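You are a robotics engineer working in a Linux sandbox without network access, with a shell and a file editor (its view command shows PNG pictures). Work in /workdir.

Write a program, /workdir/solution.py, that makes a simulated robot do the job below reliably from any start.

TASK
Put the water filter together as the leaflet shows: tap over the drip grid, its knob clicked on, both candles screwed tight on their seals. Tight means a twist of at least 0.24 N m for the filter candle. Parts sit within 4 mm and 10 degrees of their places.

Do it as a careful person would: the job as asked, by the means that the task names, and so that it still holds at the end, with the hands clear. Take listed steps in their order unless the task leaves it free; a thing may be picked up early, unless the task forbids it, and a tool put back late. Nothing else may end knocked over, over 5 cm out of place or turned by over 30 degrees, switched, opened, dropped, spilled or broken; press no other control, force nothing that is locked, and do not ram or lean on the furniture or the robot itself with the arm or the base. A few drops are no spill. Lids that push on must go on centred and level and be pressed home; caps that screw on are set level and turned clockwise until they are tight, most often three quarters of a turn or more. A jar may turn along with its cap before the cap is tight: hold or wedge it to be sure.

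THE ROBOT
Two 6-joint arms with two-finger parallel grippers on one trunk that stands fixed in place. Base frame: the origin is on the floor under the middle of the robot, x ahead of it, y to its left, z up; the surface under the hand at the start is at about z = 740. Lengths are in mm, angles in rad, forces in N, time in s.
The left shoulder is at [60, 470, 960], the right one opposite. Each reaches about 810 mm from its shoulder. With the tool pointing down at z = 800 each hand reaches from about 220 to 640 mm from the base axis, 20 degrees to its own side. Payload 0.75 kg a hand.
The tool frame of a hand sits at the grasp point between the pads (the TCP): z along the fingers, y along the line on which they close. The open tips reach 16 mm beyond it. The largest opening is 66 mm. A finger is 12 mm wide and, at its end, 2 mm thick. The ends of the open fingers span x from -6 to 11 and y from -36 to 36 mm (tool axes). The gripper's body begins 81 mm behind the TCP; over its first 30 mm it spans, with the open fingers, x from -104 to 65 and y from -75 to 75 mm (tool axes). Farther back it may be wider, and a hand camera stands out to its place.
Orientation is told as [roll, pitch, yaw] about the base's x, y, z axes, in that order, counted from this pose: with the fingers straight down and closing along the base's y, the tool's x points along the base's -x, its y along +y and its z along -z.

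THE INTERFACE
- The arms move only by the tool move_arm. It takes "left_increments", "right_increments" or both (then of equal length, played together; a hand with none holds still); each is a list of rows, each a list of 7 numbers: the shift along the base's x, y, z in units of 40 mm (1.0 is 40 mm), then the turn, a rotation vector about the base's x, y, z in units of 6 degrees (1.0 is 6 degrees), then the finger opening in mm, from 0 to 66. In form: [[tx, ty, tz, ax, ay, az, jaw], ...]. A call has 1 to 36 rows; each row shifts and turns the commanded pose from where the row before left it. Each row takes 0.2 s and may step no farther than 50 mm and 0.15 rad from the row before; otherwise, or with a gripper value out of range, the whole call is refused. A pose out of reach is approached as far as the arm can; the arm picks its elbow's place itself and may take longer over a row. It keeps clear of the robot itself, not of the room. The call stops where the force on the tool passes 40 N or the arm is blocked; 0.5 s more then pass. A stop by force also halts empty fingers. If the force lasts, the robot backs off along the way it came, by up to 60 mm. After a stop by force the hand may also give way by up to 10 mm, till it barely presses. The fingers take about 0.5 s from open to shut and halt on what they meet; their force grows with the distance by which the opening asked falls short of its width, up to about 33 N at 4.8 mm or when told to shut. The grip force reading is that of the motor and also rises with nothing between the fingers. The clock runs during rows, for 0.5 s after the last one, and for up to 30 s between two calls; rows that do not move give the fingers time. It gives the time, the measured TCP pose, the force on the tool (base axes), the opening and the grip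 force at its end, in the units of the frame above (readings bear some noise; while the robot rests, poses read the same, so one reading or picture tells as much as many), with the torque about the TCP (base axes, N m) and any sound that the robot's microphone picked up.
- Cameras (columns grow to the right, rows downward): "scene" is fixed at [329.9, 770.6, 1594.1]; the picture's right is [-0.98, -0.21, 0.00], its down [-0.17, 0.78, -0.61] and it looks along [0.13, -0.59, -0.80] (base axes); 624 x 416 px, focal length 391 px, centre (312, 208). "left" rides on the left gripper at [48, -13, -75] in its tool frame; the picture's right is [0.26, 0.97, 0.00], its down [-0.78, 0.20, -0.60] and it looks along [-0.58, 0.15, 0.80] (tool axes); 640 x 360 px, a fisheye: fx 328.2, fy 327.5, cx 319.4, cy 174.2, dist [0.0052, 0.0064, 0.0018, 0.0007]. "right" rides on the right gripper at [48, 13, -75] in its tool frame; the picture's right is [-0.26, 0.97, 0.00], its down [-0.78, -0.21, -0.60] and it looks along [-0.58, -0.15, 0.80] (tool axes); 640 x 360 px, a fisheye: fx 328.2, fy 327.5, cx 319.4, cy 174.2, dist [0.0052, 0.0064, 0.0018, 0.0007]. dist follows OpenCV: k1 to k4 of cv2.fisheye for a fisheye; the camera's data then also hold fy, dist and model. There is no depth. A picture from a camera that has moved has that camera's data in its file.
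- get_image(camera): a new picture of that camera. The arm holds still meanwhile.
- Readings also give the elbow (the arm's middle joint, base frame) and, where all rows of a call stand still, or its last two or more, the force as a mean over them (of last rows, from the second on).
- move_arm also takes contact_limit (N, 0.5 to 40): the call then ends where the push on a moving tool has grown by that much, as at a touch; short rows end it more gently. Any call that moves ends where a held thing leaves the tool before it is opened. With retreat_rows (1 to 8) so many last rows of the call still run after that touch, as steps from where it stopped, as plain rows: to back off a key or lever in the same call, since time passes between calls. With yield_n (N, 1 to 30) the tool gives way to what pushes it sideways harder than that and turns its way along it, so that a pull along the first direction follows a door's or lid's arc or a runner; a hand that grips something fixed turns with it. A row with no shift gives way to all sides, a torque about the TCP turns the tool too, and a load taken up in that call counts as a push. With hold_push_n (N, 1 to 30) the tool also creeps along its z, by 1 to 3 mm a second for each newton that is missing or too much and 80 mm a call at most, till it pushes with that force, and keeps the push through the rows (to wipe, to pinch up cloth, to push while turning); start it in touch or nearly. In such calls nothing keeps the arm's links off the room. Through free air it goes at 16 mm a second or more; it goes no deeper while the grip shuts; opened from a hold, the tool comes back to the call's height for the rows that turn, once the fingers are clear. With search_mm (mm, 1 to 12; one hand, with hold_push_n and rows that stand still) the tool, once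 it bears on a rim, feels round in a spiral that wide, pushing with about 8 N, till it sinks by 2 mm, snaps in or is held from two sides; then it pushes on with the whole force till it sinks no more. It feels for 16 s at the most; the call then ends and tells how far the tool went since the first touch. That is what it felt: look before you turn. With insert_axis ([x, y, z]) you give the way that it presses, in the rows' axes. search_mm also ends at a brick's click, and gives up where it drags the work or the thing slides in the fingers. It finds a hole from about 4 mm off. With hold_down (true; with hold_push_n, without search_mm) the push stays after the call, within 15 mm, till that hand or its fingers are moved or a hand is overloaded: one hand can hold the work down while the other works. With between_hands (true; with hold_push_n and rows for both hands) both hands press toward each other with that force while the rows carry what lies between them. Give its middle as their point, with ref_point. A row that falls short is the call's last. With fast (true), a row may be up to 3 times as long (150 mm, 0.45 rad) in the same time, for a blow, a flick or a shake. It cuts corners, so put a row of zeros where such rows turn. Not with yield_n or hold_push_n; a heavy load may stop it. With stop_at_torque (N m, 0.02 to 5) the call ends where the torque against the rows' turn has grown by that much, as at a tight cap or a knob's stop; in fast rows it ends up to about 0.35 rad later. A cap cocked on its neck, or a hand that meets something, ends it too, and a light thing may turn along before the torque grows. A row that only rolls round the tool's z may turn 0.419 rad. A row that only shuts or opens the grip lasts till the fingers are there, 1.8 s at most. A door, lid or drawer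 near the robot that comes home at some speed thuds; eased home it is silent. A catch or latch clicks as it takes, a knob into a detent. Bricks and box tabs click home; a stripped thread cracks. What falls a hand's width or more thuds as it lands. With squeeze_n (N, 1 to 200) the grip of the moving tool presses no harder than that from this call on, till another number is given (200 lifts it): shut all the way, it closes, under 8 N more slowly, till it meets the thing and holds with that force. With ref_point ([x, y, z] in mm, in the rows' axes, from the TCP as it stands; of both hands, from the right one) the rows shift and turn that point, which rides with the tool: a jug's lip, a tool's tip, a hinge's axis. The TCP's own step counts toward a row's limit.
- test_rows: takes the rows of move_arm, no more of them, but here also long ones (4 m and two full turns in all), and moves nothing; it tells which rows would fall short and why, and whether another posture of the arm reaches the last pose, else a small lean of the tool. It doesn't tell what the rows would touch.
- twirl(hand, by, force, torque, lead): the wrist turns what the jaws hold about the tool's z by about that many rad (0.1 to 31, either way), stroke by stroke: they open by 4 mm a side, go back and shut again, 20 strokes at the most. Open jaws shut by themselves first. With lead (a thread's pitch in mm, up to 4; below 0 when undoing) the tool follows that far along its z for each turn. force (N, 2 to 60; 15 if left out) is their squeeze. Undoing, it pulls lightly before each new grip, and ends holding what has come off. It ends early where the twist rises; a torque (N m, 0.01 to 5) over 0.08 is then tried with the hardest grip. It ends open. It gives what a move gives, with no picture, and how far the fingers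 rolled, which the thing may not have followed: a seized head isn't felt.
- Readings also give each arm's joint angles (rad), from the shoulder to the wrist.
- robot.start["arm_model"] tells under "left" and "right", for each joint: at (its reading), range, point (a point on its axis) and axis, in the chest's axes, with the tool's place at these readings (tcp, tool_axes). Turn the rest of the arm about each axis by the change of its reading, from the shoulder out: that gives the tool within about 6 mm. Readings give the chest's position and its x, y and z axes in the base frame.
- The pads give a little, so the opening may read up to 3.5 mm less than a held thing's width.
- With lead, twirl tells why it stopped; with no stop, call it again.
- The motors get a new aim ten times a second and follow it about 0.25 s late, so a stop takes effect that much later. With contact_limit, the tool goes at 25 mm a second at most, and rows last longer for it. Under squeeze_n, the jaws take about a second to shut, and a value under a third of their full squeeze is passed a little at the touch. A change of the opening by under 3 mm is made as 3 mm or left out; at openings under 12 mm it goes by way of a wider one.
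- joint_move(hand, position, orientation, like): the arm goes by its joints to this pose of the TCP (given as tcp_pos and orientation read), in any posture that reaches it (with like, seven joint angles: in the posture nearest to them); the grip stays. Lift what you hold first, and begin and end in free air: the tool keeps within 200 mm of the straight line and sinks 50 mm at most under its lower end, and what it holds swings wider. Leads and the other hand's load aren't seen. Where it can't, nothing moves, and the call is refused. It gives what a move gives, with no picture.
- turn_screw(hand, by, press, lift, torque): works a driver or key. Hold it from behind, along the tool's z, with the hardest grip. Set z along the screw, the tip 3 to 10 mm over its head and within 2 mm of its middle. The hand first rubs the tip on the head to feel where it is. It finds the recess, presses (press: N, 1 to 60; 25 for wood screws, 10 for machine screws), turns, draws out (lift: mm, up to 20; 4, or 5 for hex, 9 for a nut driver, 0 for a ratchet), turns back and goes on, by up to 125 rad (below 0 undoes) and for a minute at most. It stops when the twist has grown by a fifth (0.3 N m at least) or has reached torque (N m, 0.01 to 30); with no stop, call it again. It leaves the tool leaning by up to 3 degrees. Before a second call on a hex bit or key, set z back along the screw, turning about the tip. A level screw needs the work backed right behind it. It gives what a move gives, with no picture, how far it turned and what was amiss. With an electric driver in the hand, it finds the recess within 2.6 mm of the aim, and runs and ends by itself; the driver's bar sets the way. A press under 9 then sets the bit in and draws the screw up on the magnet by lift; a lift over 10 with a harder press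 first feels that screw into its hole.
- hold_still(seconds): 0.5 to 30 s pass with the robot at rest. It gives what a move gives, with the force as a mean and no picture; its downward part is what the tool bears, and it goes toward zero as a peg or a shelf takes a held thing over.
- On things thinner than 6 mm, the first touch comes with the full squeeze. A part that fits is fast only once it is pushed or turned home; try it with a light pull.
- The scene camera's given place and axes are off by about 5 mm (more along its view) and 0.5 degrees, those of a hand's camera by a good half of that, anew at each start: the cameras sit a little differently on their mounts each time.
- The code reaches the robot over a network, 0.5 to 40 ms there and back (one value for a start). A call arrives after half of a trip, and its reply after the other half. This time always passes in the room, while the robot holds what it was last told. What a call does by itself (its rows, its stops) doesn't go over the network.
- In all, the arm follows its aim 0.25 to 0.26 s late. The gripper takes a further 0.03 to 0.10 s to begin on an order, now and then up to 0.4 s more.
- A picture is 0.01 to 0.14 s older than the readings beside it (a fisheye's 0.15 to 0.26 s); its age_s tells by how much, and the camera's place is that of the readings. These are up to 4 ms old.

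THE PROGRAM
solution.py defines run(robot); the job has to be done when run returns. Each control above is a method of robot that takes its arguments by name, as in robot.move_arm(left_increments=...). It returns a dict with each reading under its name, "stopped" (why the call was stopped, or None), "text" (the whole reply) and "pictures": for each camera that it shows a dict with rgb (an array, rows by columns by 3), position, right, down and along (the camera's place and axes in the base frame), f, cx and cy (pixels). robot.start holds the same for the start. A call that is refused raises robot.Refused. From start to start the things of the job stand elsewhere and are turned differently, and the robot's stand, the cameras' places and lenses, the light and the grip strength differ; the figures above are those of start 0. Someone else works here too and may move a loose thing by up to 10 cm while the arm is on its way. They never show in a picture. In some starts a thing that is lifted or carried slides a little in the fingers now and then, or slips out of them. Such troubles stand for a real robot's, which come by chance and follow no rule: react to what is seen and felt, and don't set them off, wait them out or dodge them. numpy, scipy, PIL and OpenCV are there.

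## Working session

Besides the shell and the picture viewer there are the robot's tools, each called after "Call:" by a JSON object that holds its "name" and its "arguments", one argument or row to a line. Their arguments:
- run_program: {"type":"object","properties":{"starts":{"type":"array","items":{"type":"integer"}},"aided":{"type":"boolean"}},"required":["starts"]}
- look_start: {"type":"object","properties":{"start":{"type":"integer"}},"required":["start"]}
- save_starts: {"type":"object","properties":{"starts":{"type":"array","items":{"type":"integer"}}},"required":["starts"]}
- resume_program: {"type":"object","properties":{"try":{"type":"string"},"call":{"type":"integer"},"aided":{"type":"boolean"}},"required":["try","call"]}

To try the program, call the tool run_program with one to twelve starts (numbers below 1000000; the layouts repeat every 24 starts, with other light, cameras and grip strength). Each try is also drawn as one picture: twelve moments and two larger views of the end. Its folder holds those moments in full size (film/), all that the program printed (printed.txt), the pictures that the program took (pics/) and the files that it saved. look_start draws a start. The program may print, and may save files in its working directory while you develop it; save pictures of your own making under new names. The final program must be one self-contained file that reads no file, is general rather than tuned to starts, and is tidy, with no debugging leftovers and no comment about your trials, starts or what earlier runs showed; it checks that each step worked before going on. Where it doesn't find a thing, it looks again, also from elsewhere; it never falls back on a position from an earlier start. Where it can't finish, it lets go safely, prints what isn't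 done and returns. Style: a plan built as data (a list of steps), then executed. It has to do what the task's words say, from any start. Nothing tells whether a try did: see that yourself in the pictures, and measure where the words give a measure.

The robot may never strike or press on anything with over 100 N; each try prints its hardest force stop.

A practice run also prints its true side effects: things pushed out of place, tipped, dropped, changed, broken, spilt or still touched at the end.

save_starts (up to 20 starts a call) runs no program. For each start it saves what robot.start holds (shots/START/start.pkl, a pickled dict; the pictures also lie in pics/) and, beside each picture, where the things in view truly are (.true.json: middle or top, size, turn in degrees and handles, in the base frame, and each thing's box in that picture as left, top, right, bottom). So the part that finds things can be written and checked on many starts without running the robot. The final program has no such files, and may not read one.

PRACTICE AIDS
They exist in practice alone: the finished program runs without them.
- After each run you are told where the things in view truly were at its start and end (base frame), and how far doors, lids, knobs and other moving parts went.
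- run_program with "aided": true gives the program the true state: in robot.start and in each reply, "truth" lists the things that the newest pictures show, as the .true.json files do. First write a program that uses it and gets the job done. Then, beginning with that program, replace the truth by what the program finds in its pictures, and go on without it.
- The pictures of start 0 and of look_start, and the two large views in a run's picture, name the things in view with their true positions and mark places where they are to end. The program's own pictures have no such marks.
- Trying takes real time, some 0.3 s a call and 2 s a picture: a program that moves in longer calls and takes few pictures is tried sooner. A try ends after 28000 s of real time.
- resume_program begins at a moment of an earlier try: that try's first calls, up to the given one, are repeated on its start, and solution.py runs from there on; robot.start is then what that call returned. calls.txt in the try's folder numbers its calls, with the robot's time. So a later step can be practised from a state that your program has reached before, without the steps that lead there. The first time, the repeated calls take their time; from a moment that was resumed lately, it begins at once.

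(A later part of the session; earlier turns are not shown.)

```bash
cd /workdir && cat dev/x3.py dev/harness.py dev/show.sh dev/yw.py
```

```text
traced(Job,'pick','insert','lower','leave','drag','set_down','steady','tighten','empty_hands','stand_down','rummage','study','found_in_seat')
_seek=Job.seek
def seek(s,parts,charts=()):
    if parts: log('SEEK',parts); tr_dump(*[kind_of(p) for p in parts])
    return _seek(s,parts,charts)
Job.seek=seek
_fault=Job.fault
def fault(s,part):
    f=_fault(s,part); P=s.world.pose(part)
    if f<8: log('FAULT',part,'%.2f'%f,np.round(s.misfit(part),1),'tilt %.3f'%P.tilt,'yaw %.1f'%np.degrees(wrap(P.yaw-s.world.pose('stand').yaw))); tr_dump(kind_of(part),kind_of(SEATS[part].on))
    return f
Job.fault=fault
_lower=Job.lower
def lower(s,part,facing):
    log('offered',np.round(s.misfit(part),1)); _lower(s,part,facing); log('lowered',np.round(s.misfit(part),1))
Job.lower=lower
_roll=Arm.roll
def roll(s,a):
    r=_roll(s,a); log('  roll %.2f q6 %.3f lag %.0f T'%(a,s.q[5],1000*(joints_for(s.hand,s.aim)[5]-s.q[5])),s.torque,s.reading.p,s.width,r); return r
Arm.roll=roll
_print=print
def print(*a): log('PRINT',*a); _print(*a)
def go(s,first=0,last=99):
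    try:
        for k,step in list(enumerate(PLAN))[first:last]:
            log('STEP',k,step.text,'clock',Rec.last['clock'] if Rec.n and hasattr(Rec,'last') and 'clock' in Rec.last else '')
            if s.carry_out(step): s.stand_down(); print('Not done from',step.text); break
            save_state(s,f'before step {k+1}')
            if k==0: log('table',s.room.table)
        s.world.take('scene'); tr_dump(*SHAPES)
    except Exception: log(traceback.format_exc()); _print('CRASH')


# ======== dev harness
import pickle, time, os, traceback
exec(open('/workdir/dev/util.py').read())
LOG=open('dev.txt','w'); T0=time.time(); LOG.write(time.ctime()+' cpus %d\n'%os.cpu_count())
def log(*a):
    LOG.write(f'{time.time()-T0:4.0f} #{Rec.n} '+' '.join(str(x) for x in a)+'\n'); LOG.flush()
class Rec:
    n=0; truth=None
    def __init__(s,r): s.r=r; s.start=r.start; s.Refused=r.Refused; s.calls=[]; Rec.truth=r.start.get('truth')
    def __getattr__(s,name):
        def f(**k):
            o=getattr(s.r,name)(**k); Rec.n+=1; Rec.last=o
            if name=='get_image': Rec.truth=o.get('truth'); Rec.pic=o['pictures'][k['camera']]
            s.calls.append((name,k,{a:b for a,b in o.items() if a not in('pictures','truth')}))
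            extra=[l for l in o.get('text','').split('\n') if not l.startswith(('stops so far','left_','right_','clock','chest','left joints','right joints')) and l.strip()] if name!='get_image' else []
            if extra: log('   TEXT',name,' | '.join(extra)[:400])
            return o
        return f
NF=[0]
_fit=World.fit
def fit(self,view,parts=None):
    NF[0]+=1; before={p:self.pose(p) for p in self.parts}; c0=self.frame(view.camera)[0]; v0=dict(self.value)
    snap=dict(value=dict(self.value),index=dict(self.index),cov=self.cov.astype(np.float64),holder=dict(self.holder),arms={h:(a.q,a.sense,a.width) for h,a in self.arms.items()},pic=Rec.pic,camera=view.camera,parts=parts,truth=Rec.truth)
    enc=lambda v:('P',v.p,v.R) if isinstance(v,Pose) else v
    snap['value']={k:enc(v) for k,v in snap['value'].items()}
    os.makedirs('snap',exist_ok=True); pickle.dump(snap,open(f'snap/{NF[0]}.pkl','wb'))
    seen=_fit(self,view,parts); d=c0.to(view.pose); tr=truth_things(Rec.truth or []); out=[]
    for p,x in seen.items():
        P=self.pose(p); e=''; c=[t for k,t in tr if k==kind_of(p)]
        if c:
            t=min(c,key=lambda t:np.linalg.norm(t.p-P.p)); h=HEIGHT[kind_of(p)]/2; ee=P.out([0,0,h])-t.out([0,0,h]); e=' e%.1f,%.1f,%.1f'%tuple(ee)
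            if p in('stand','tap tank'): e+=' y%.1f'%np.degrees(wrap(P.yaw-t.yaw))
            if t.true_tilt or P.tilt>0.015: e+=' t%.1f/%d'%(np.degrees(P.tilt),t.true_tilt)
        mv=np.linalg.norm(v0[p].p-self.value[p].p)
        if self.holder[p] or mv>0.4 or (x.match<0.4 and x.samples>15) or P.p[2]>745 or p=='stand': out.append(f"{p}{'*' if self.holder[p] else ''}:{x.samples:.0f}/{x.match:.2f}{f'/a{x.aside:.0f}' if x.aside else ''} m{mv:.1f}{e}")
    log(f'  look{NF[0]}',view.camera[0],np.round(d[:3],1),np.round(d[3:]*1e3),'; '.join(out))
    return seen
World.fit=fit
_follow=Arm.follow
def follow(self,path,wrench=None,learn=0):
    r=_follow(self,path,wrench,learn); a=chain(self.hand,path[-1]).tool; d=a.to(chain(self.hand,self.q).tool)
    log('  mv',self.hand[0],len(path),np.round(a.p).astype(int),'err',np.round(d[:3],1),np.round((self.q-path[-1])*1e3).astype(int),'F',np.round(self.force).astype(int),'w',self.width,'push' if wrench is not None else '',r[:70])
    return r
Arm.follow=follow
def traced(cls,*names):
    for n in names:
        def w(f,n=n):
            def g(self,*a,**k):
                log(n.upper(),*[(np.round(x.p).astype(int) if isinstance(x,Pose) else x) for x in a]); return f(self,*a,**k)
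            return g
        if hasattr(cls,n): setattr(cls,n,w(getattr(cls,n)))
def seed_truth(W,truth):
    T={}
    for k,p in truth_things(truth):
        n=k if k not in('seal','candle') else k+(' 2' if k+' 1' in T else ' 1'); T[n]=p; W.put_down(n,p,1.0)
def enc(v):
    if isinstance(v,Pose): return {'__P':(v.p,v.R)}
    if isinstance(v,dict): return {k:enc(x) for k,x in v.items()}
    if isinstance(v,list): return [enc(x) for x in v]
    return v
def dec(v):
    if isinstance(v,dict): return Pose(*v['__P']) if '__P' in v else {k:dec(x) for k,x in v.items()}
    if isinstance(v,list): return [dec(x) for x in v]
    return v
SKIP=('robot','arms','world','space','room','partner')
def save_state(s,tag=''):
    os.makedirs('state',exist_ok=True); f=lambda o:enc({k:v for k,v in o.__dict__.items() if k not in SKIP})
    pickle.dump(dict(job=f(s),world=f(s.world),arms={h:f(a) for h,a in s.arms.items()},nf=NF[0],room={k:(tuple(v) if k=='table' else v) for k,v in f(s.room).items()}),open(f'state/{Rec.n}.pkl','wb')); log('=== STATE',Rec.n,tag)
def load_state(cls,r,run,call):
    d=pickle.load(open(f'/workdir/runs/{run}/state/{call}.pkl','rb')); s=cls.__new__(cls); s.__dict__.update(dec(d['job'])); s.robot=r; s.arms={}
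    for h,a in d['arms'].items(): A=Arm.__new__(Arm); A.__dict__.update(dec(a)); A.robot=r; s.arms[h]=A
    for h,A in s.arms.items(): A.partner=s.arms[other_than(h)]; A.__dict__.setdefault('aim_known',True)
    W=World.__new__(World); W.__dict__.update(dec(d['world'])); W.robot=r; W.arms=s.arms; s.world=W; s.space=Space(W); s.room=Room(W,s.space); s.room.__dict__.update(dec(d['room'])); s.room.table=Table(*s.room.table); Rec.n=call; NF[0]=d['nf']
    return s
def tr_dump(*kinds):
    for t in Rec.truth or []:
        if NAMES.get(t['name']) in kinds: log('   TRUE',t['name'],t['centre'],t['yaw'],t['tilt'],t['foot_top_z'])

_search=search
def search(charts,wanted,known,allowed):
    t=time.time(); F=_search(charts,wanted,known,allowed); log('SEARCH',round(allowed.floor),len(charts),f'{time.time()-t:.0f}s',wanted if len(wanted)<5 else '','; '.join(f'{f.kind} {f.score:.2f} {f.pose.p[:2].round()} {f.pose.yaw:.2f}' for f in F)); return F
#!/bin/bash
# show.sh [run] [regex to drop]
d=$(ls -d /workdir/runs/${1:-*}* | tail -1); echo $d
sed 's/np.float64//g; s/\(\.[0-9][0-9]\)[0-9][0-9][0-9]*/\1/g' $d/dev.txt | grep -v '^ \[' | grep -v 'TEXT [a-z_]* stops so far: [0-9]*, the hardest at [0-9]* N$' | grep -Ev "${2:-zzzz}" | cut -c1-${3:-230}
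# true yaw history (stand, tap tank, candle tank) from snapshots' truth
import pickle,glob,sys,re
for run in sys.argv[1:]:
  for d in sorted(glob.glob(f'/workdir/runs/{run}*')):
    step=None; out=[]; at={}
    for l in open(d+'/dev.txt'):
        m=re.search(r'STEP (\d+)',l)
        if m: step=int(m[1])
        m=re.search(r'look(\d+)',l)
        if m: at[int(m[1])]=step
    last={}; hist={}
    for n in sorted(at):
        if at[n]<3: continue
        T={t['name']:t for t in pickle.load(open(f'{d}/snap/{n}.pkl','rb'))['truth'] or []}
        for k in ('filter stand','tap tank','candle tank'):
            if k in T: last[k]=T[k]['yaw']
        hist[at[n]]=dict(last)
    f=lambda s:hist.get(s,{})
    print(d[-12:],'stand',' '.join('%d'%f(s).get('filter stand',0) for s in (3,4,11,16)),'| tap-stand',' '.join('%+d'%(f(s)['tap tank']-f(s)['filter stand']) for s in (3,4,5,6,7,8,11,12,14,16) if s in hist),'| candle-stand',' '.join('%+d'%(f(s)['candle tank']-f(s)['filter stand']) for s in (8,9,10,11,12,13,14,15,16) if s in hist))
```

```bash
cd /workdir && ls runs | tail -25; ls runs/025_start124 runs/025_start124/film | head -60; python3 dev/yw.py 024 025
```

```text
023_start17
023_start18
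023_start19
023_start20
023_start4
024_start10
024_start11
024_start12
024_start13
024_start14
024_start15
024_start16
024_start18
025_start113
025_start116
025_start117
025_start118
025_start119
025_start120
025_start121
025_start122
025_start123
025_start124
025_start127
025_start128
runs/025_start124:
calls.txt
dev.txt
film
film.png
pics
printed.txt
snap
solution.py
state

runs/025_start124/film:
00_0s.png
01_39s.png
02_111s.png
03_162s.png
04_243s.png
05_375s.png
06_513s.png
07_726s.png
08_824s.png
09_927s.png
10_1090s.png
11_1139s.png
/024_start10 stand -97 -97 -97 -97 | tap-stand -1 -1 -1 +0 +0 +1 +1 +1 +1 +1 | candle-stand +2 +2 +2 +2 +3 +3 +0 +0 +0
/024_start11 stand -92 -92 -92 -92 | tap-stand -1 -1 -1 +0 +0 +0 +0 -1 -1 -1 | candle-stand +4 +4 +4 +3 +0 +0 +0 +1 +1
/024_start12 stand -77 -77 -77 -77 | tap-stand +0 +0 +0 +2 +2 +2 +2 +1 +1 +1 | candle-stand +2 +4 +4 +3 +1 +1 +0 +2 +2
/024_start13 stand -99 -99 -99 -99 | tap-stand -1 -1 -1 -1 -1 -1 -1 -1 -2 -1 | candle-stand +4 +5 +4 +4 +1 +1 -1 +1 +1
/024_start14 stand -86 -86 -86 -86 | tap-stand -3 -1 -1 +0 +0 +0 +0 +0 -1 -1 | candle-stand +3 +5 +3 +4 +2 +3 +2 +4 +4
/024_start15 stand -104 -104 -104 -105 | tap-stand -2 -1 -1 +0 +0 +0 +0 +0 +1 +1 | candle-stand +3 +4 +4 +3 +2 +2 +3 +3 +3
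/024_start16 stand -84 -84 -84 -84 | tap-stand -3 -1 -1 +0 +0 +1 +1 +0 +0 +0 | candle-stand +3 +4 +5 +5 +3 +3 +4 +5 +5
/024_start18 stand -99 -99 -99 -102 | tap-stand -1 +0 +0 +1 +1 +1 +1 +1 +1 +1 | candle-stand +2 +3 +3 +3 +3 +3 +1 +2 +2
025_start113 stand -94 -94 -94 -94 | tap-stand -2 -2 -2 +1 +1 +1 +1 +1 +0 +1 | candle-stand +2 +3 +3 +4 +2 +2 +1 +1 +1
025_start116 stand -100 -100 -100 -100 | tap-stand -1 +0 +0 +0 +0 +0 +0 -1 -1 -1 | candle-stand +3 +4 +4 +4 +3 +3 +2 +4 +4
025_start117 stand -84 -84 -84 -84 | tap-stand -3 +0 +0 +1 +1 +1 +1 +1 +1 +0 | candle-stand +4 +5 +4 +4 +4 +4 +3 +1 +1
025_start118 stand -86 -86 -86 -86 | tap-stand +1 +2 +2 +2 +2 +2 +2 +1 +1 +1 | candle-stand +3 +3 +3 +3 +2 +3 +2 +2 +2
025_start119 stand -93 -93 -93 -93 | tap-stand +0 +2 +2 +4 +4 +4 +4 +3 +3 +3 | candle-stand +2 +3 +3 +2 +0 +1 +0 +2 +2
025_start120 stand -97 -97 -97 -105 | tap-stand +1 +0 +0 +0 +0 +0 +0 +1 +0 -1 | candle-stand +4 +3 +3 +2 +0 +0 -7 -8 -8
025_start121 stand -101 -101 -101 -101 | tap-stand -3 -1 -1 +0 +0 +0 +0 +0 +0 +0 | candle-stand +5 +5 +5 +4 +1 +1 +1 +2 +2
025_start122 stand -101 -101 -101 -101 | tap-stand -2 -1 -1 +0 +0 +0 +0 +0 +0 +0 | candle-stand +4 +4 +4 +4 +5 +5 +3 +5 +5
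025_start123 stand -81 -81 -81 -81 | tap-stand -1 -1 -1 +0 +0 +0 +0 +0 +0 +0 | candle-stand +4 +5 +5 +5 +5 +6 +6 +8 +8
025_start124 stand -90 -90 -90 -90 | tap-stand -4 -4 -4 -4 -4 -4 -4 -5 -6 -6 | candle-stand +3 +3 +3 +3 +0 +0 +0 +1 +1
025_start127 stand -92 -92 -92 -92 | tap-stand +0 +1 +1 +1 +1 +1 +1 +0 +0 +0 | candle-stand +2 +4 +4 +4 +2 +2 +1 +2 +2
025_start128 stand -78 -78 -78 -78 | tap-stand -2 -1 -1 -2 -2 -2 -2 -3 -3 -3 | candle-stand +5 +5 +4 +4 +2 +2 +0 +1 +1
```

View /workdir/runs/025_start124/film.png

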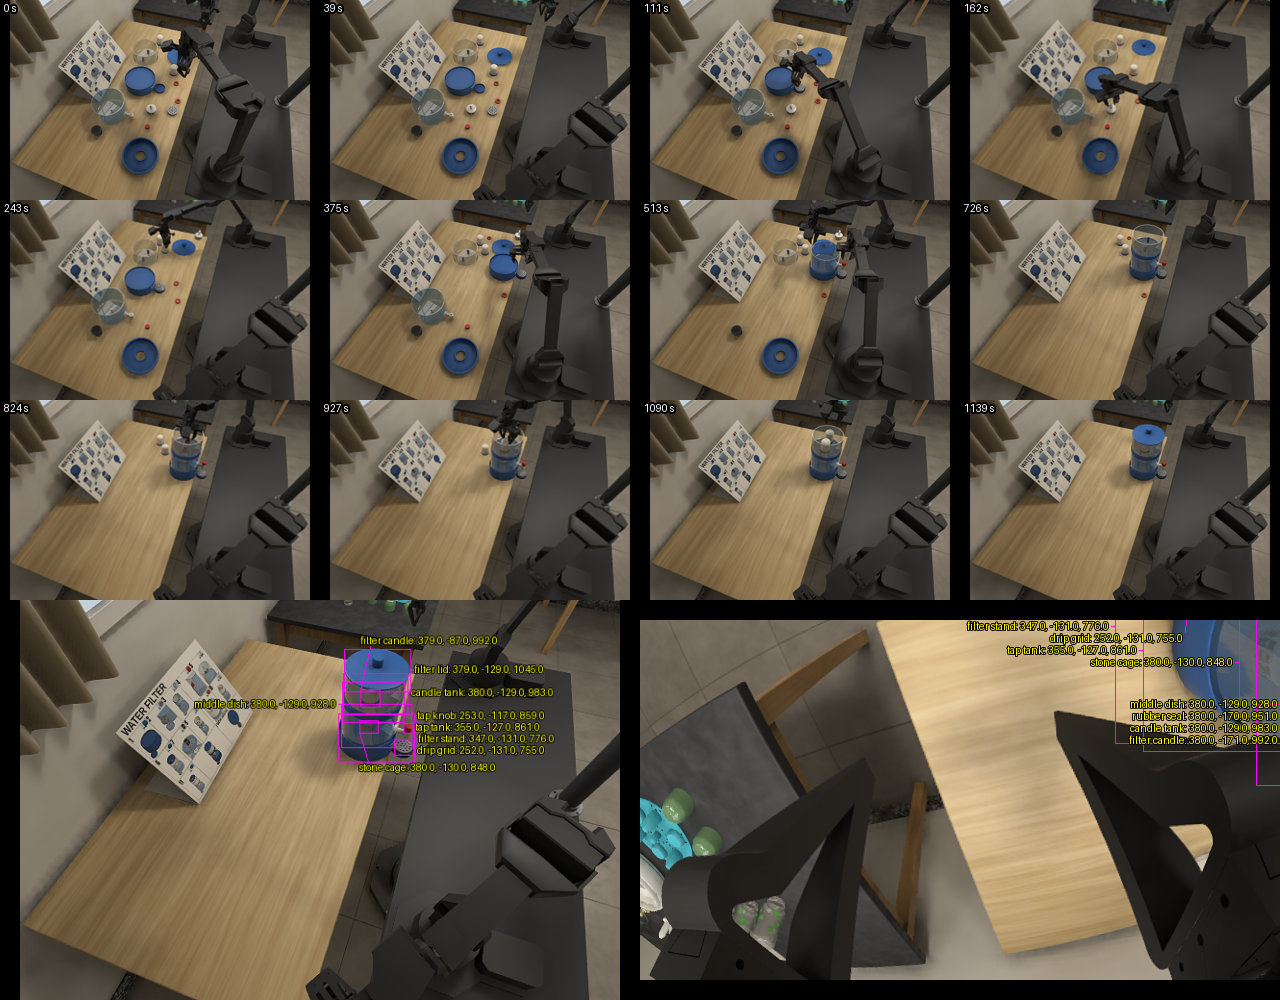

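View /workdir/start0/pics/000_scene.png

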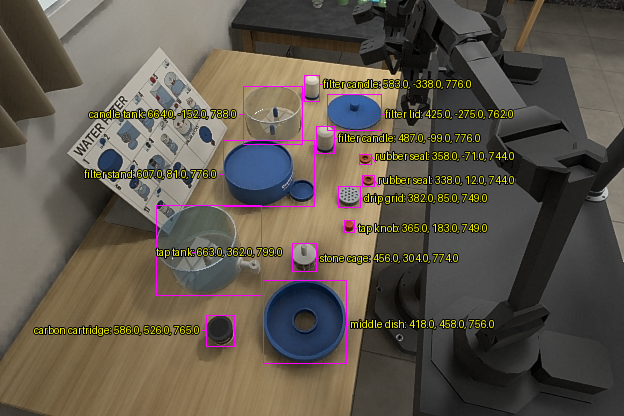

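```bash
cd /workdir && dev/show.sh 025_start124 zzzz 260 | sed -n '/STEP 3/,/STEP 5/p' | head -120
```

```text
 692 #150 STEP 3 set the tap tank on the stand, its tap over the grid clock 
 694 #151   look37 s [-0.4 -0.1 -0.4] [-0. -1.  0.] stand:83/0.60/a10 m0.1 e0.2,1.0,0.1 y0.3; grid:12/0.59 m0.1 e0.6,0.8,-0.1
 694 #151 INSERT tap tank
 695 #151 PICK tap tank Grasp(hand='left', bearing=3.14, side=1, lean=0.52)
 699 #152   mv l 18 [593 320 893] err [-1.1  0.3 -2.3] [ 2  5 -3 -7  7 -1] F [ 4 -1 -1] w 21.3  
 701 #153   look38 left [-0.4  0.4 -1.5] [4. 5. 0.] tap tank:159/0.51 m0.5 e-1.5,3.1,0.0 y-0.3; candle 1:27/0.40 m0.0 e0.1,2.2,-0.1
 703 #154   mv l 4 [594 320 875] err [ 0.8  1.4 -0.7] [-2  4 -5 -2  3 -1] F [ 6  0 -2] w 21.3  
 705 #155   mv l 1 [594 320 875] err [-0.2  0.2 -0.4] [ 0 -1  3  1 -2 -3] F [-2  0 -3] w 21.3  
 706 #156   mv l 5 [594 320 848] err [-1.2  0.1  1.1] [ 0 -5  6  0  1  1] F [-7  0 -3] w 21.3  
 707 #157   mv l 1 [595 320 849] err [0.6 0.2 0.8] [ 0 -2  0 -2 -3 -1] F [-5  1 -1] w 21.3  
 711 #159   mv l 4 [595 320 871] err [ 1.7 -0.2  0.1] [ 0  1 -1  2 -7 -4] F [-8  1 -7] w 3.0  
 714 #160   look39 left [ 0.2  0.3 -0.2] [ 1. -1.  2.] tap tank*:119/0.32/a9 m2.9 e-1.0,3.4,0.7 y0.2 t0.6/1; stand:18/0.67/a13 m0.0 e0.3,1.0,0.1 y0.3; grid:7/0.69 m0.1 e0.5,0.8,-0.0
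 725 #162   mv l 36 [ 291 -134  945] err [-0.2 -2.1  8.2] [  2  -6 -11  -1   1   4] F [ 2 -6 -1] w 2.7  
 729 #163   look40 left [-0.1  0.1  0.5] [-1.  0.  1.] tap tank*:125/0.31 m5.2 e-0.1,2.3,2.2 y4.1 t2.6/2; stand:124/0.29 m0.0 e0.2,1.0,0.1 y0.3; candle 2:50/0.30 m0.1 e0.7,2.2,-0.0
 732 #164   mv l 5 [ 291 -133  930] err [0.9 0.1 2.6] [-2 -5  2  1 -3 -2] F [-8 18 -8] w 2.7  
 736 #165   look41 left [ 0.3  0.3 -1. ] [2. 1. 1.] stand:152/0.22 m0.1 e0.2,1.0,0.1 y0.3; tap tank*:131/0.33 m0.3 e-0.0,2.3,2.1 y4.1 t0.3/2
 738 #166   mv l 1 [ 291 -134  930] err [-0.7 -0.3 -1.3] [ 2 -1  7 -4 -8  3] F [  6 -18   0] w 2.7  
 738 #166 offered [ 0.4 12.9]
 738 #166 LOWER tap tank [[-1.   -0.01  0.  ]
 745 #167   mv l 26 [ 290 -134  914] err [-1.1 -0.6  5.4] [ 0 -9  3  6 -2  2] F [-2 -1 -4] w 2.7 push 
 745 #167 lowered [2.1 3.2]
 745 #167 LEAVE tap tank
 749 #169   mv l 6 [ 290 -134  965] err [-0.   0.9 -6. ] [ 0  8  0 -1  5  2] F [-5 12 -6] w 10.6  
 749 #169 STUDY tap tank left
 752 #170   mv l 8 [ 258  -46 1013] err [-0.1 -0.8 -1.8] [ 0  4 -2  2 -1  4] F [ 4 -7  3] w 65.4  
 757 #171   look42 left [ 0.6  0.1 -0.2] [ 0. -0.  2.] tap tank:379/0.63/a27 m1.1 e-0.1,0.4,-0.1 y-0.3; stand:255/0.47 m0.5 e-0.1,1.0,0.2 y-0.7
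 757 #171 FAULT tap tank 0.70 [ 0.6 -0.1] tilt 0.005 yaw -3.6
 757 #171    TRUE filter stand [347.0, -131.0, 776.0] -90.0 0 [740.0, 812.0]
 757 #171    TRUE tap tank [355.0, -129.0, 861.0] -94.0 0 [802.0, 920.0]
 757 #171 === STATE 171 before step 4
 757 #171 STEP 4 click the knob on the tap clock 
 760 #172   look43 s [-0.5  0.  -0.4] [ 0. -1. -0.] stand:98/0.53/a9 m0.2 e-0.2,0.8,0.2 y-0.2; tap tank:97/0.50/a15 m0.4 e-0.5,-0.1,0.0 y-0.1; grid:12/0.61 m1.3 e0.0,1.1,0.1
 760 #172 INSERT knob
 760 #172 PICK knob Grasp(hand='left', bearing=3.14, side=1, lean=0.26)
 764 #173   mv l 18 [450 344 796] err [-1.2 -0.7 -4.3] [ 1 13 -3  3  2 -5] F [ 3 -1 -2] w 43.3  
 767 #174   look44 left [0.2 0.4 0.3] [ 2. -2.  0.] knob:83/0.56 m1.7 e-0.5,2.7,-0.2; stand:79/0.55 m0.2 e-0.4,0.7,0.3 y-0.2
 769 #175   mv l 4 [451 344 776] err [-2.5  0.1  0.1] [ 1 -2  3 -3  7  8] F [ 1 -2 -2] w 43.3  
 769 #176   mv l 1 [451 344 776] err [-0.9 -0.4  0.2] [ 1 -1  2  2  1  0] F [ 2  1 -2] w 43.3  
 771 #177   mv l 4 [451 344 758] err [-0.9 -0.5 -1.1] [ 1  4 -3  0  6 -2] F [-2 -1 -4] w 43.3  
 772 #178   mv l 1 [452 344 758] err [ 2.5 -0.5  3. ] [ 1 -6 -2 -1 -2 -4] F [ 1 -2 -1] w 43.3  
 773 #179   mv l 2 [451 344 758] err [ 0.5  0.6 -1.2] [-1  4 -2 -3 -1  1] F [ 1 -1 -3] w 43.3  
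 776 #181   mv l 4 [452 345 779] err [-0.1  0.5  0.8] [ 0 -4  4 -3 -4  3] F [10 -2 -2] w 24.3  
 779 #182   look45 left [-0.2 -0.4  0.1] [-0.  0. -2.] knob*:58/0.66 m1.4 e-1.1,2.2,0.5 t0.5/1; stand:20/0.83 m0.0 e-0.4,0.7,0.3 y-0.2
 795 #184   mv l 44 [ 252 -127  899] err [ 1.  -0.2  4.6] [ -1   6 -26  -2  22   2] F [ 3 -8  1] w 24.3  
 798 #185   look46 left [ 0.3 -0.3 -0.8] [-0. -0.  1.] stand:182/0.34/a8 m0.2 e-0.3,0.9,0.4 y0.2; tap tank:146/0.52/a59 m0.6 e-0.1,0.2,0.2 y-0.3; candle tank:81/0.36/a12 m0.1 e0.1,2.6,-0.0; knob*:58/0.61 m0.2 e0.3,0.7,-1.5 t0.4/1; grid:19/0.74 m0.9 e-0.1,0.2,0
 801 #186   mv l 4 [ 251 -127  886] err [ 0.2 -1.1  4.3] [ -1   0 -13   4   8  -3] F [-2  8 -3] w 24.3  
 805 #187   look47 left [-0.2 -0.2  0.4] [-2. -1. -0.] stand:210/0.36/a11 m0.1 e-0.3,1.0,0.3 y0.3; tap tank:129/0.53/a57 m0.1 e0.1,0.2,0.1 y-0.3; knob*:59/0.67 m0.0 e0.2,1.2,-1.3; candle tank:55/0.26 m0.0 e0.1,2.6,-0.0; grid:24/0.79 m0.2 e-0.1,0.0,0.2
 808 #188   mv l 2 [ 252 -126  883] err [ 0.9 -0.4 -0.3] [-1  2 -3 -2 -1 -3] F [-6 19 -4] w 24.3  
 809 #189   mv l 1 [ 252 -126  883] err [ 0.8  0.1 -1.6] [-2  2  1  4 -3 -4] F [-5 13 -3] w 24.3  
 811 #190   mv l 1 [ 252 -126  883] err [ 0.9  0.2 -1.9] [-2  1  5  2 -6 -6] F [  7 -22   2] w 24.3  
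 812 #191   mv l 1 [ 252 -126  883] err [-0.3  0.2  0.6] [ 1  1 -4 -3  5  7] F [ 0 -2 -1] w 24.3  
 812 #191 offered [ 0.6 14.5]
 812 #191 LOWER knob [[ 0.97 -0.26  0.  ]
 822 #192   mv l 26 [ 252 -126  867] err [ 0.2 -3.5 10.2] [  1 -16   1   1 -11  -6] F [  4 -15   3] w 24.3 push 
 822 #192 lowered [3.9 8.1]
 824 #193   mv l 3 [ 252 -130  893] err [-1.2  1.6 -5.3] [-1  4  7  6  0 -1] F [ 1 -3 -1] w 24.3  
 826 #194   mv l 3 [ 252 -126  899] err [-1.1 -0.5 -0.8] [  0  -5  13   5 -12  -4] F [  7 -20   2] w 24.3  
 830 #195   look48 left [0.4 0.2 0. ] [ 0. -0.  1.] stand:213/0.41/a11 m0.3 e-0.4,0.7,0.3 y0.3; tap tank:128/0.37/a58 m0.3 e0.9,-0.0,0.0 y-0.1; candle tank:64/0.36/a7 m0.0 e0.1,2.5,-0.0; knob*:59/0.69 m0.2 e0.6,1.3,-1.2 t0.8/1; grid:23/0.80 m0.1 e-0.1,-0.1,0.1
 833 #196   mv l 3 [ 251 -128  886] err [ 0.3 -0.4  3.4] [ 0 -2 -8  1  6  0] F [-3  9 -1] w 24.3  
 837 #197   look49 left [ 0.2 -0.  -0.2] [-0. -1.  0.] stand:213/0.34/a13 m0.3 e-0.4,1.0,0.3 y0.4; tap tank:131/0.50/a57 m0.4 e0.9,0.3,0.0 y0.0; knob*:59/0.68 m0.0 e0.9,1.4,-0.7 t0.3/1; candle tank:57/0.26 m0.0 e0.1,2.5,-0.0; grid:26/0.76 m0.0 e-0.2,-0.1,0.1
 839 #198   mv l 2 [ 251 -127  883] err [ 0.2 -0.4 -3.3] [ -1   0  12   4 -14  -1] F [ 1 -5 -2] w 24.3  
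 841 #199   mv l 1 [ 251 -128  884] err [0.2 0.4 0.2] [-1  0  0  2  1 -1] F [-5 16 -5] w 24.3  
 841 #199 offered [ 0.4 14.2]
 841 #199 LOWER knob [[ 0.97 -0.26  0.  ]
 850 #200   mv l 26 [ 251 -127  867] err [ 0.6 -0.4  1.6] [ 0 -4  4 -3 -5 -6] F [  5 -13  -1] w 24.3 push 
 850 #200 lowered [ 0.7 -0.4]
 850 #200 STEADY tap tank right 6.21
 858 #201   mv r 16 [ 469 -128  961] err [0.2 0.8 2.1] [ 0 -1 -5  1  2  2] F [4 4 2] w 19.8  
 862 #202   look50 right [-0.  -0.6 -0.6] [-4. -1. -0.] stand:172/0.43 m0.3 e-0.2,1.2,0.4 y0.4; tap tank:118/0.37 m0.6 e0.2,1.4,0.2 y-1.0; grid:5/0.01 m0.3 e-0.0,0.2,0.2
 864 #203   mv r 4 [ 469 -127  941] err [-1.2 -1.  -1.4] [ 0 -2  9  0 -2  2] F [4 3 1] w 19.8  
 866 #204   mv r 1 [ 469 -127  941] err [1.5 0.7 2.4] [  0   1 -10  -2   2   2] F [9 8 3] w 19.8  
 868 #205   mv r 1 [ 468 -127  941] err [-0.  -0.4 -1.6] [ 0  0  5 -2 -4  2] F [-4 -4 -3] w 19.8  
 870 #206   mv r 5 [ 468 -127  914] err [ 0.  -0.1  2.3] [ 0 -1 -6 -2  8  4] F [2 2 1] w 19.8  
 875 #208   mv r 1 [ 468 -127  916] err [ 0.1 -0.  -0.1] [ 0  0  0 -2  0 -5] F [-4 -5 10] w 3.0 push 
 879 #209    TEXT move_arm heard: snap
 879 #209   mv l 1 [ 251 -128  869] err [ 0.5  2.6 -2.2] [-2 -1  8  0  4  0] F [ 4 -9 23] w 24.3 push 
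 879 #209 LEAVE knob
 885 #211   mv l 6 [ 248 -124  913] err [ 0.3  0.5 -4.2] [ 0  6  1 -1 -1 -5] F [  4 -12   0] w 34.6  
 889 #213   mv r 7 [ 469 -128  962] err [ 0.1  0.2 -4.9] [ 0 10 -2  1  1 -3] F [14 13  4] w 12.9  
 892 #214   look51 left [ 0.1 -0.1  0.4] [-2. -1.  0.] stand:207/0.41/a11 m0.5 e-0.7,1.1,0.4 y0.2; tap tank:115/0.35/a18 m1.4 e0.6,-0.6,0.1 y-0.6; knob:80/0.40 m2.8 e-1.0,1.9,0.2; grid:22/0.73 m0.5 e-0.4,0.5,0.2
 895 #215   look52 right [-0.2 -0.1 -0.2] [-1. -0.  1.] stand:183/0.46 m0.2 e-0.5,1.1,0.5 y0.2; tap tank:148/0.43 m0.4 e0.3,-0.3,0.3 y-0.6; knob:39/0.26 m0.2 e-1.1,2.0,0.4; grid:6/0.03 m0.2 e-0.3,0.5,0.3
 895 #215 === STATE 215 before step 5
 895 #215 STEP 5 set the stone cage in the tap tank clock 
```

```bash
cd /workdir && dev/show.sh 025_start120 zzzz 220 | sed -n '/STEP 14/,/STEP 15/p' | head -120
```

```text
1687 #437 STEP 14 screw the second candle tight clock 
1689 #438   look108 s [-0.  0. -0.] [ 0. -0. -0.] candle tank:83/0.48 m0.3 e-4.9,1.5,0.6; dish:57/0.56 m0.3 e-4.8,1.4,-0.1; stand:25/0.53 m0.4 e-3.6,-0.7,0.6 y1.1; candle 1:22/0.46 m0.3 e-4.6,1.1,0.4; candle 2:15/0.33 m0
1694 #439   mv r 17 [ 366 -166 1063] err [-0.1  0.2  0.3] [ 3 -1  0 -5 -1  5] F [ 1  0 -1] w 61.1  
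1698 #440   look109 right [ 0.6  0.  -0.2] [-0. -1. -1.] candle tank:179/0.58 m0.3 e-4.9,1.1,0.6; candle 2:130/0.63 m0.6 e-4.8,0.4,0.9; candle 1:71/0.63 m0.4 e-4.8,0.8,0.4; dish:40/0.70 m0.3 e-4.9,1.0,-0.1
1699 #441   mv r 2 [ 366 -167 1057] err [-0.2  0.9  0.2] [ 2  4 -7  0  6 -3] F [3 4 1] w 61.1  
1701 #442   mv r 5 [ 366 -167 1033] err [ 0.4 -0.4 -0.7] [ 1  0  3 -4 -3  2] F [6 5 2] w 61.1  
1707 #444   mv r 1 [ 366 -168 1033] err [ 0.1 -0.2 -0.2] [-1  1  0  0  1  0] F [-3 -2  6] w 48.7 push 
1717 #445   roll 5.60 q6 2.744 lag 19 T [0.37 0.17 0.06] [ 366.6 -168.7 1029.6] 48.7 
1723 #447   roll -5.60 q6 -2.849 lag -4 T [ 0.28 -0.33  0.03] [ 366.2 -169.2 1029.6] 55.6 
1726 #448   look110 right [ 0.8 -0.2  0.3] [ 2. -2. -2.] candle 2:152/0.54 m2.0 e-4.8,0.5,1.3; candle tank:124/0.41 m4.0 e-8.6,0.5,0.6; candle 1:124/0.20 m7.1 e-12.8,0.6,0.4; lid:68/0.16 m0.0 e-5.0,0.5,-0.2; dish:30/0.55
1727 #449   mv r 1 [ 366 -169 1030] err [ 1.2  1.2 -1.4] [ 0  6 -3 -1 -3 -4] F [9 9 2] w 55.6  
1729 #450   mv r 1 [ 366 -169 1031] err [-1.3 -1.  -2.4] [ 1  0  9 -1 -1 -3] F [10 10  5] w 55.6  
1741 #452   mv r 1 [ 364 -170 1029] err [ 0.1 -0.1 -0.3] [ 0  0  1  0 -1  1] F [0 1 9] w 48.5 push 
1757 #453   roll 5.60 q6 2.742 lag 18 T [0.25 0.36 0.04] [ 364.1 -172.6 1025.1] 48.5 
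1763 #455   roll -5.60 q6 -2.847 lag -4 T [ 0.22 -0.34 -0.02] [ 364.  -173.1 1025.1] 55.4 
1766 #456   look111 right [0.2 0.1 0.3] [ 1. -2.  0.] candle 2:154/0.54 m3.6 e-6.0,0.8,0.6; candle tank:118/0.17 m2.7 e-14.7,2.7,0.7; candle 1:106/0.12 m2.0 e-22.7,4.7,0.4; lid:59/0.09 m0.0 e-5.0,0.5,-0.2; dish:29/0.20 m
1767 #457   mv r 2 [ 363 -171 1028] err [ 0.4 -0.9  0.4] [-2 -1  0 -1  1  3] F [ 1  1 -2] w 55.4  
1772 #459   mv r 1 [ 363 -172 1028] err [ 0.1 -0.1 -0.2] [ 0  0  1  0 -1  0] F [-4 -4  7] w 48.9 push 
1776 #460   roll 2.75 q6 -0.108 lag 21 T [0.19 0.34 0.08] [ 363.9 -171.3 1026.5] 48.9 
1780 #461   roll 1.65 q6 1.542 lag 20 T [ 0.67 -0.63  0.05] [ 364.6 -173.2 1025.2] 48.9 
1783 #462   roll 0.99 q6 2.530 lag 21 T [ 0.38 -0.15  0.07] [ 363.3 -173.5 1024.8] 48.9 
1784 #463   roll 0.21 q6 2.744 lag 20 T [-0.11  0.65  0.08] [ 362.9 -173.3 1024.6] 48.9 
1789 #465   roll -5.60 q6 -2.844 lag -6 T [ 0.31 -0.26  0.  ] [ 362.5 -172.9 1025.4] 55.9 
1792 #466   look112 right [-0.3  0.5 -0.5] [-0.  1.  1.] candle 2:153/0.56 m1.5 e-5.0,0.7,0.9; candle tank:120/0.28 m1.2 e-14.5,2.5,0.7; candle 1:114/0.06 m1.8 e-22.4,4.5,0.4; lid:60/0.12 m0.0 e-5.0,0.5,-0.2; dish:34/0.5
1793 #467   mv r 1 [ 362 -172 1026] err [ 0.5  1.5 -0.5] [ 3  6 -6 -2  1 -3] F [10  9  5] w 55.9  
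1794 #468   mv r 1 [ 362 -172 1026] err [-0.9 -0.2 -0.6] [ 2  0  2 -3  1  1] F [ 3  4 -1] w 55.9  
1800 #470   mv r 1 [ 361 -172 1025] err [ 0.1 -0.2 -0.3] [-1  0  2  1 -2  1] F [ 9  8 19] w 48.5 push 
1803 #471   roll 0.51 q6 -2.352 lag 22 T [-0.17 -0.3   0.07] [ 360.8 -172.1 1024.6] 48.5 
1805 #472   roll 0.31 q6 -2.042 lag 17 T [ 0.58 -0.23  0.08] [ 360.6 -171.8 1024.5] 48.5 
1807 #473   roll 0.18 q6 -1.861 lag 19 T [ 0.68 -0.48  0.06] [ 360.6 -171.7 1024.3] 48.5 
1810 #474   roll 0.11 q6 -1.746 lag 13 T [ 0.63 -0.45  0.07] [ 360.8 -171.6 1024.3] 48.5 
1814 #475   roll 0.08 q6 -1.669 lag 17 T [ 0.47 -0.42  0.1 ] [ 360.8 -171.3 1024.1] 48.5 
1817 #476   roll 0.08 q6 -1.584 lag 12 T [ 0.41 -0.46  0.07] [ 360.8 -171.2 1024.1] 48.5 
1821 #477   roll 0.08 q6 -1.509 lag 17 T [ 0.44 -0.44  0.1 ] [ 360.9 -171.1 1024. ] 48.5 
1824 #478   roll 0.08 q6 -1.424 lag 12 T [ 0.3  -0.42  0.07] [ 361.  -171.1 1024. ] 48.5 
1826 #479   roll 0.08 q6 -1.350 lag 18 T [-0.21 -0.14  0.1 ] [ 361.2 -171.1 1024. ] 48.5 
1828 #480   roll 0.08 q6 -1.269 lag 17 T [0.11 0.11 0.1 ] [ 361.3 -171.2 1023.9] 48.5 
1830 #481   roll 0.08 q6 -1.188 lag 16 T [ 0.42 -0.12  0.08] [ 361.4 -171.1 1023.9] 48.5 
1833 #482   roll 0.08 q6 -1.111 lag 19 T [-0.1  -0.4   0.07] [ 361.5 -171.2 1023.9] 48.5 
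1835 #483   roll 0.08 q6 -1.030 lag 18 T [-0.12 -0.36  0.07] [ 361.7 -171.3 1023.9] 48.5 
1838 #484   roll 0.08 q6 -0.950 lag 18 T [ 0.39 -0.09  0.1 ] [ 361.8 -171.3 1023.8] 48.5 
1840 #485   roll 0.08 q6 -0.870 lag 18 T [0.15 0.03 0.11] [ 361.9 -171.4 1023.8] 48.5 
1842 #486   roll 0.08 q6 -0.793 lag 21 T [-0.12  0.04  0.09] [ 361.9 -171.5 1023.6] 48.5 
1844 #487   roll 0.08 q6 -0.702 lag 10 T [0.43 0.07 0.08] [ 362.1 -171.8 1023.5] 48.5 
1846 #488   roll 0.08 q6 -0.631 lag 19 T [-0.01  0.09  0.1 ] [ 362.3 -172.2 1023.6] 48.5 
1848 #489   roll 0.08 q6 -0.549 lag 17 T [0.04 0.11 0.11] [ 362.5 -172.4 1023.5] 48.5 
1850 #490   roll 0.08 q6 -0.470 lag 18 T [0.06 0.12 0.1 ] [ 362.7 -172.6 1023.5] 48.5 
1853 #491   roll 0.08 q6 -0.390 lag 18 T [0.06 0.12 0.06] [ 362.8 -172.7 1023.4] 48.5 
1855 #492   roll 0.08 q6 -0.314 lag 22 T [0.05 0.12 0.12] [ 362.9 -173.  1023.5] 48.5 
1857 #493   roll 0.08 q6 -0.247 lag 35 T [0.14 0.12 0.24] [ 363.  -173.1 1023.5] 48.5 
1859 #494   roll 0.04 q6 -0.209 lag 37 T [0.02 0.43 0.34] [ 363.2 -173.4 1023.4] 48.5 
1861 #495   roll 0.04 q6 -0.169 lag 37 T [ 0.33 -0.02  0.36] [ 363.4 -173.6 1023.2] 48.5 
1864 #496   roll 0.04 q6 -0.134 lag 42 T [ 0.44 -0.15  0.43] [ 363.1 -173.6 1023.2] 48.5 
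1868 #498   mv r 7 [ 363 -174 1074] err [-1.1 -1.5  1.1] [-3 -6  5  5  1 -4] F [1 1 0] w 55.4  
1871 #499   look113 right [-0.3 -0.2  0.4] [-1. -1.  1.] candle tank:198/0.27 m6.0 e-11.8,4.7,0.6; dish:135/0.57 m7.4 e-6.8,1.2,-0.1; candle 2:114/0.82 m4.1 e-6.3,1.4,1.3; candle 1:62/0.10 m12.5 e-17.7,7.0,0.4
1871 #499 === STATE 499 before step 15
1871 #499 STEP 15 put the lid on clock 
```

```bash
cd /workdir && rm -rf /tmp/src_bak5 && cp -r src /tmp/src_bak5 && ls shots | tr '\n' ' '; ls runs/025_start119/pics | head -5; cat dev/mem.py dev/base.py; sed -n 1,70p src/c_vision.py
```

```text
0 1 10 11 12 13 14 15 16 17 18 19 2 20 21 22 23 24 25 26 27 28 29 3 30 31 32 33 34 35 36 37 38 39 4 5 6 7 8 9 000_left.json
000_left.png
000_right.json
000_right.png
000_scene.json
__name__='x'; exec(open('/workdir/dev/ov.py').read())
import resource
rss=lambda:resource.getrusage(resource.RUSAGE_SELF).ru_maxrss//1024
print('base',rss())
for run in sys.argv[1:]:
    charts=[]
    for n in range(2,9):
        W,v,d=world_of(run,n); W.fit(v); charts.append(v)
    print('fits',rss()); t=time.time(); charts=[Chart(v) for v in charts]; print('charts',rss())
    tab=table_from([c.table_votes() for c in charts]); F=search(charts,[kind_of(p) for p in PARTS],[],TABLE_TOP); print('search',rss(),round(time.time()-t),'s',tab)
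    print(run,len(F),'; '.join(f'{f.kind} {f.score:.2f} {f.pose.p[:2].round()} {f.pose.yaw:.2f}' for f in F))
import numpy as np, pickle, os, time
from scipy.spatial.transform import Rotation as Rot
R0=np.diag([-1.,1.,-1.])
def rotm(o): return Rot.from_euler('xyz',o).as_matrix()@R0
class Rec:
    def __init__(s,robot):
        s.r=robot; s.log=[('start',{},robot.start)]; s.last=robot.start; s.Refused=robot.Refused; s.start=robot.start
    def call(s,name,**k):
        o=getattr(s.r,name)(**k); s.log.append((name,k,o))
        if 'left_tcp_pos' in o or 'right_tcp_pos' in o: s.last={**s.last,**o}
        return o
    def save(s): pickle.dump(s.log,open('log.pkl','wb'))
    def pose(s,h): return np.array(s.last[h+'_tcp_pos'],float),rotm(s.last[h+'_orientation'])
    def rows(s,h,p,R,jaw,step=40,rs=0.14,p0=None,Ra=None):
        a,b=s.pose(h)
        if p0 is None: p0=a
        if Ra is None: Ra=b
        d=np.array(p,float)-p0; w=Rot.from_matrix(R@Ra.T).as_rotvec()
        n=int(max(1,np.ceil(np.linalg.norm(d)/step),np.ceil(np.linalg.norm(w)/rs)))
        return [list(d/n/40)+list(np.degrees(w)/n/6)+[jaw] for _ in range(n)]
    def go(s,h,p,R,jaw=66,**k):
        o=s.call('move_arm',**{h+'_increments':s.rows(h,p,R,jaw)},**k)
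        a,b=s.pose(h)
        print(h,'go',np.round(p,1),'err',np.round(a-p,1),np.round(np.degrees(Rot.from_matrix(b@R.T).as_rotvec()),2),o['stopped'],o[h+'_wrist_force'],list(o['pictures']) if 'pictures' in o else None)
        return o


# ---------------------------------------------------------------- pictures

class View:
    """A picture with its lens and the pose of its camera (x right, y down, z along the view)."""

    def __init__(self, picture):
        self.rgb = cv2.GaussianBlur(np.asarray(picture["rgb"], np.float32), (0, 0), 0.6)
        self.f = np.array([picture["f"], picture.get("fy", picture["f"])], float)
        self.centre = np.array([picture["cx"], picture["cy"]], float) - 0.5
        self.dist = np.array(picture["dist"], float) if picture.get("model") == "fisheye" else None
        axes = np.column_stack([picture["right"], picture["down"], picture["along"]])
        self.pose = Pose(picture["position"], Rotation.from_matrix(axes).as_matrix())
        self.free, self.camera = np.ones(self.rgb.shape[:2], np.uint8), None

    def lens(self, q):
        """Pixels of points that are given in the camera's frame."""
        if self.dist is None:
            return q[..., :2] / np.maximum(q[..., 2:], 1.0) * self.f + self.centre
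        r = np.hypot(q[..., 0], q[..., 1]) + 1e-9
        t = np.arctan2(r, q[..., 2])
        k, u = self.dist, t * t
        bent = t * (1 + u * (k[0] + u * (k[1] + u * (k[2] + u * k[3]))))
        return q[..., :2] * (bent / r)[..., None] * self.f + self.centre

    def pixels(self, points):
        return self.lens(self.pose.into(points))

    def sample(self, image, uv, outside=None):
        """Values of an image at the pixels uv (rows by columns by 2)."""
        uv = np.clip(uv, -50, 5000).astype(np.float32)
        if outside is None:
            return cv2.remap(image, uv, None, cv2.INTER_LINEAR, borderMode=cv2.BORDER_REPLICATE)
        return cv2.remap(image, uv, None, cv2.INTER_NEAREST, borderMode=cv2.BORDER_CONSTANT, borderValue=outside)

    def open_at(self, uv):
        """Whether these pixels lie in the picture and clear of the robot."""
        return self.sample(self.free, uv[None], 0)[0] > 0 if len(uv) else np.zeros(0, bool)


def outline(shape, eye, pitch):
    """Creases and contours of a shape as seen from eye, about one sample for each pitch (rad) of the view.

    A row holds point, tangent, a direction across the edge, solid, profile corner, and the face seen on either side.
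    """
    rows = []
    for k, solid in enumerate(shape):
        if solid.look != "opaque":
            continue
        rz = np.array(solid.profile, float)[:, :2]
        run = np.diff(rz, axis=0)
        normal = unit(np.column_stack([-run[:, 1], run[:, 0]]))
        base = np.array([*solid.at, 0.0])
        e = eye - base
        far, side = np.hypot(e[0], e[1]), bearing(e)
        closed = np.allclose(rz[0], rz[-1])
        for i, (r, z) in enumerate(rz[:-1]):
            step = pitch * np.hypot(far, e[2] - z)
            if r > 0:
                a = np.linspace(0, 2 * np.pi, int(np.clip(2 * np.pi * r / step, 8, 160)), endpoint=False) + 0.1
                c, s = np.cos(a), np.sin(a)
                before, after = normal[i - 1] if i or closed else normal[i], normal[i]
                facing = np.array([n[0] * (far * np.cos(a - side) - r) + n[1] * (e[2] - z) > 0 for n in (before, after)])
                convex = before[0] * after[1] - before[1] * after[0] < 0
                keep = (facing[0] != facing[1]) & convex | facing.all(0) & bool(solid.profile[i][2])
                contour = facing[0] != facing[1]
                along = np.where(facing[1][:, None], -unit(run[i]), unit(run[i - 1]))
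                inner = np.where(facing[1], after[1], before[1])
                rows.append(np.column_stack([
```

Call:
{"name": "save_starts", "arguments": {
  "starts": [113,116,117,118,119,120,121,122,123,124,127,128]
}}

```text
shots/113: start.pkl, pics/000_scene.true.json, pics/000_right.true.json, pics/000_left.true.json
shots/116: start.pkl, pics/000_scene.true.json, pics/000_right.true.json, pics/000_left.true.json
shots/117: start.pkl, pics/000_scene.true.json, pics/000_right.true.json, pics/000_left.true.json
shots/118: start.pkl, pics/000_scene.true.json, pics/000_right.true.json, pics/000_left.true.json
shots/119: start.pkl, pics/000_scene.true.json, pics/000_right.true.json, pics/000_left.true.json
shots/120: start.pkl, pics/000_scene.true.json, pics/000_right.true.json, pics/000_left.true.json
shots/121: start.pkl, pics/000_scene.true.json, pics/000_right.true.json, pics/000_left.true.json
shots/122: start.pkl, pics/000_scene.true.json, pics/000_right.true.json, pics/000_left.true.json
shots/123: start.pkl, pics/000_scene.true.json, pics/000_right.true.json, pics/000_left.true.json
shots/124: start.pkl, pics/000_scene.true.json, pics/000_right.true.json, pics/000_left.true.json
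shots/127: start.pkl, pics/000_scene.true.json, pics/000_right.true.json, pics/000_left.true.json
shots/128: start.pkl, pics/000_scene.true.json, pics/000_right.true.json, pics/000_left.true.json
```

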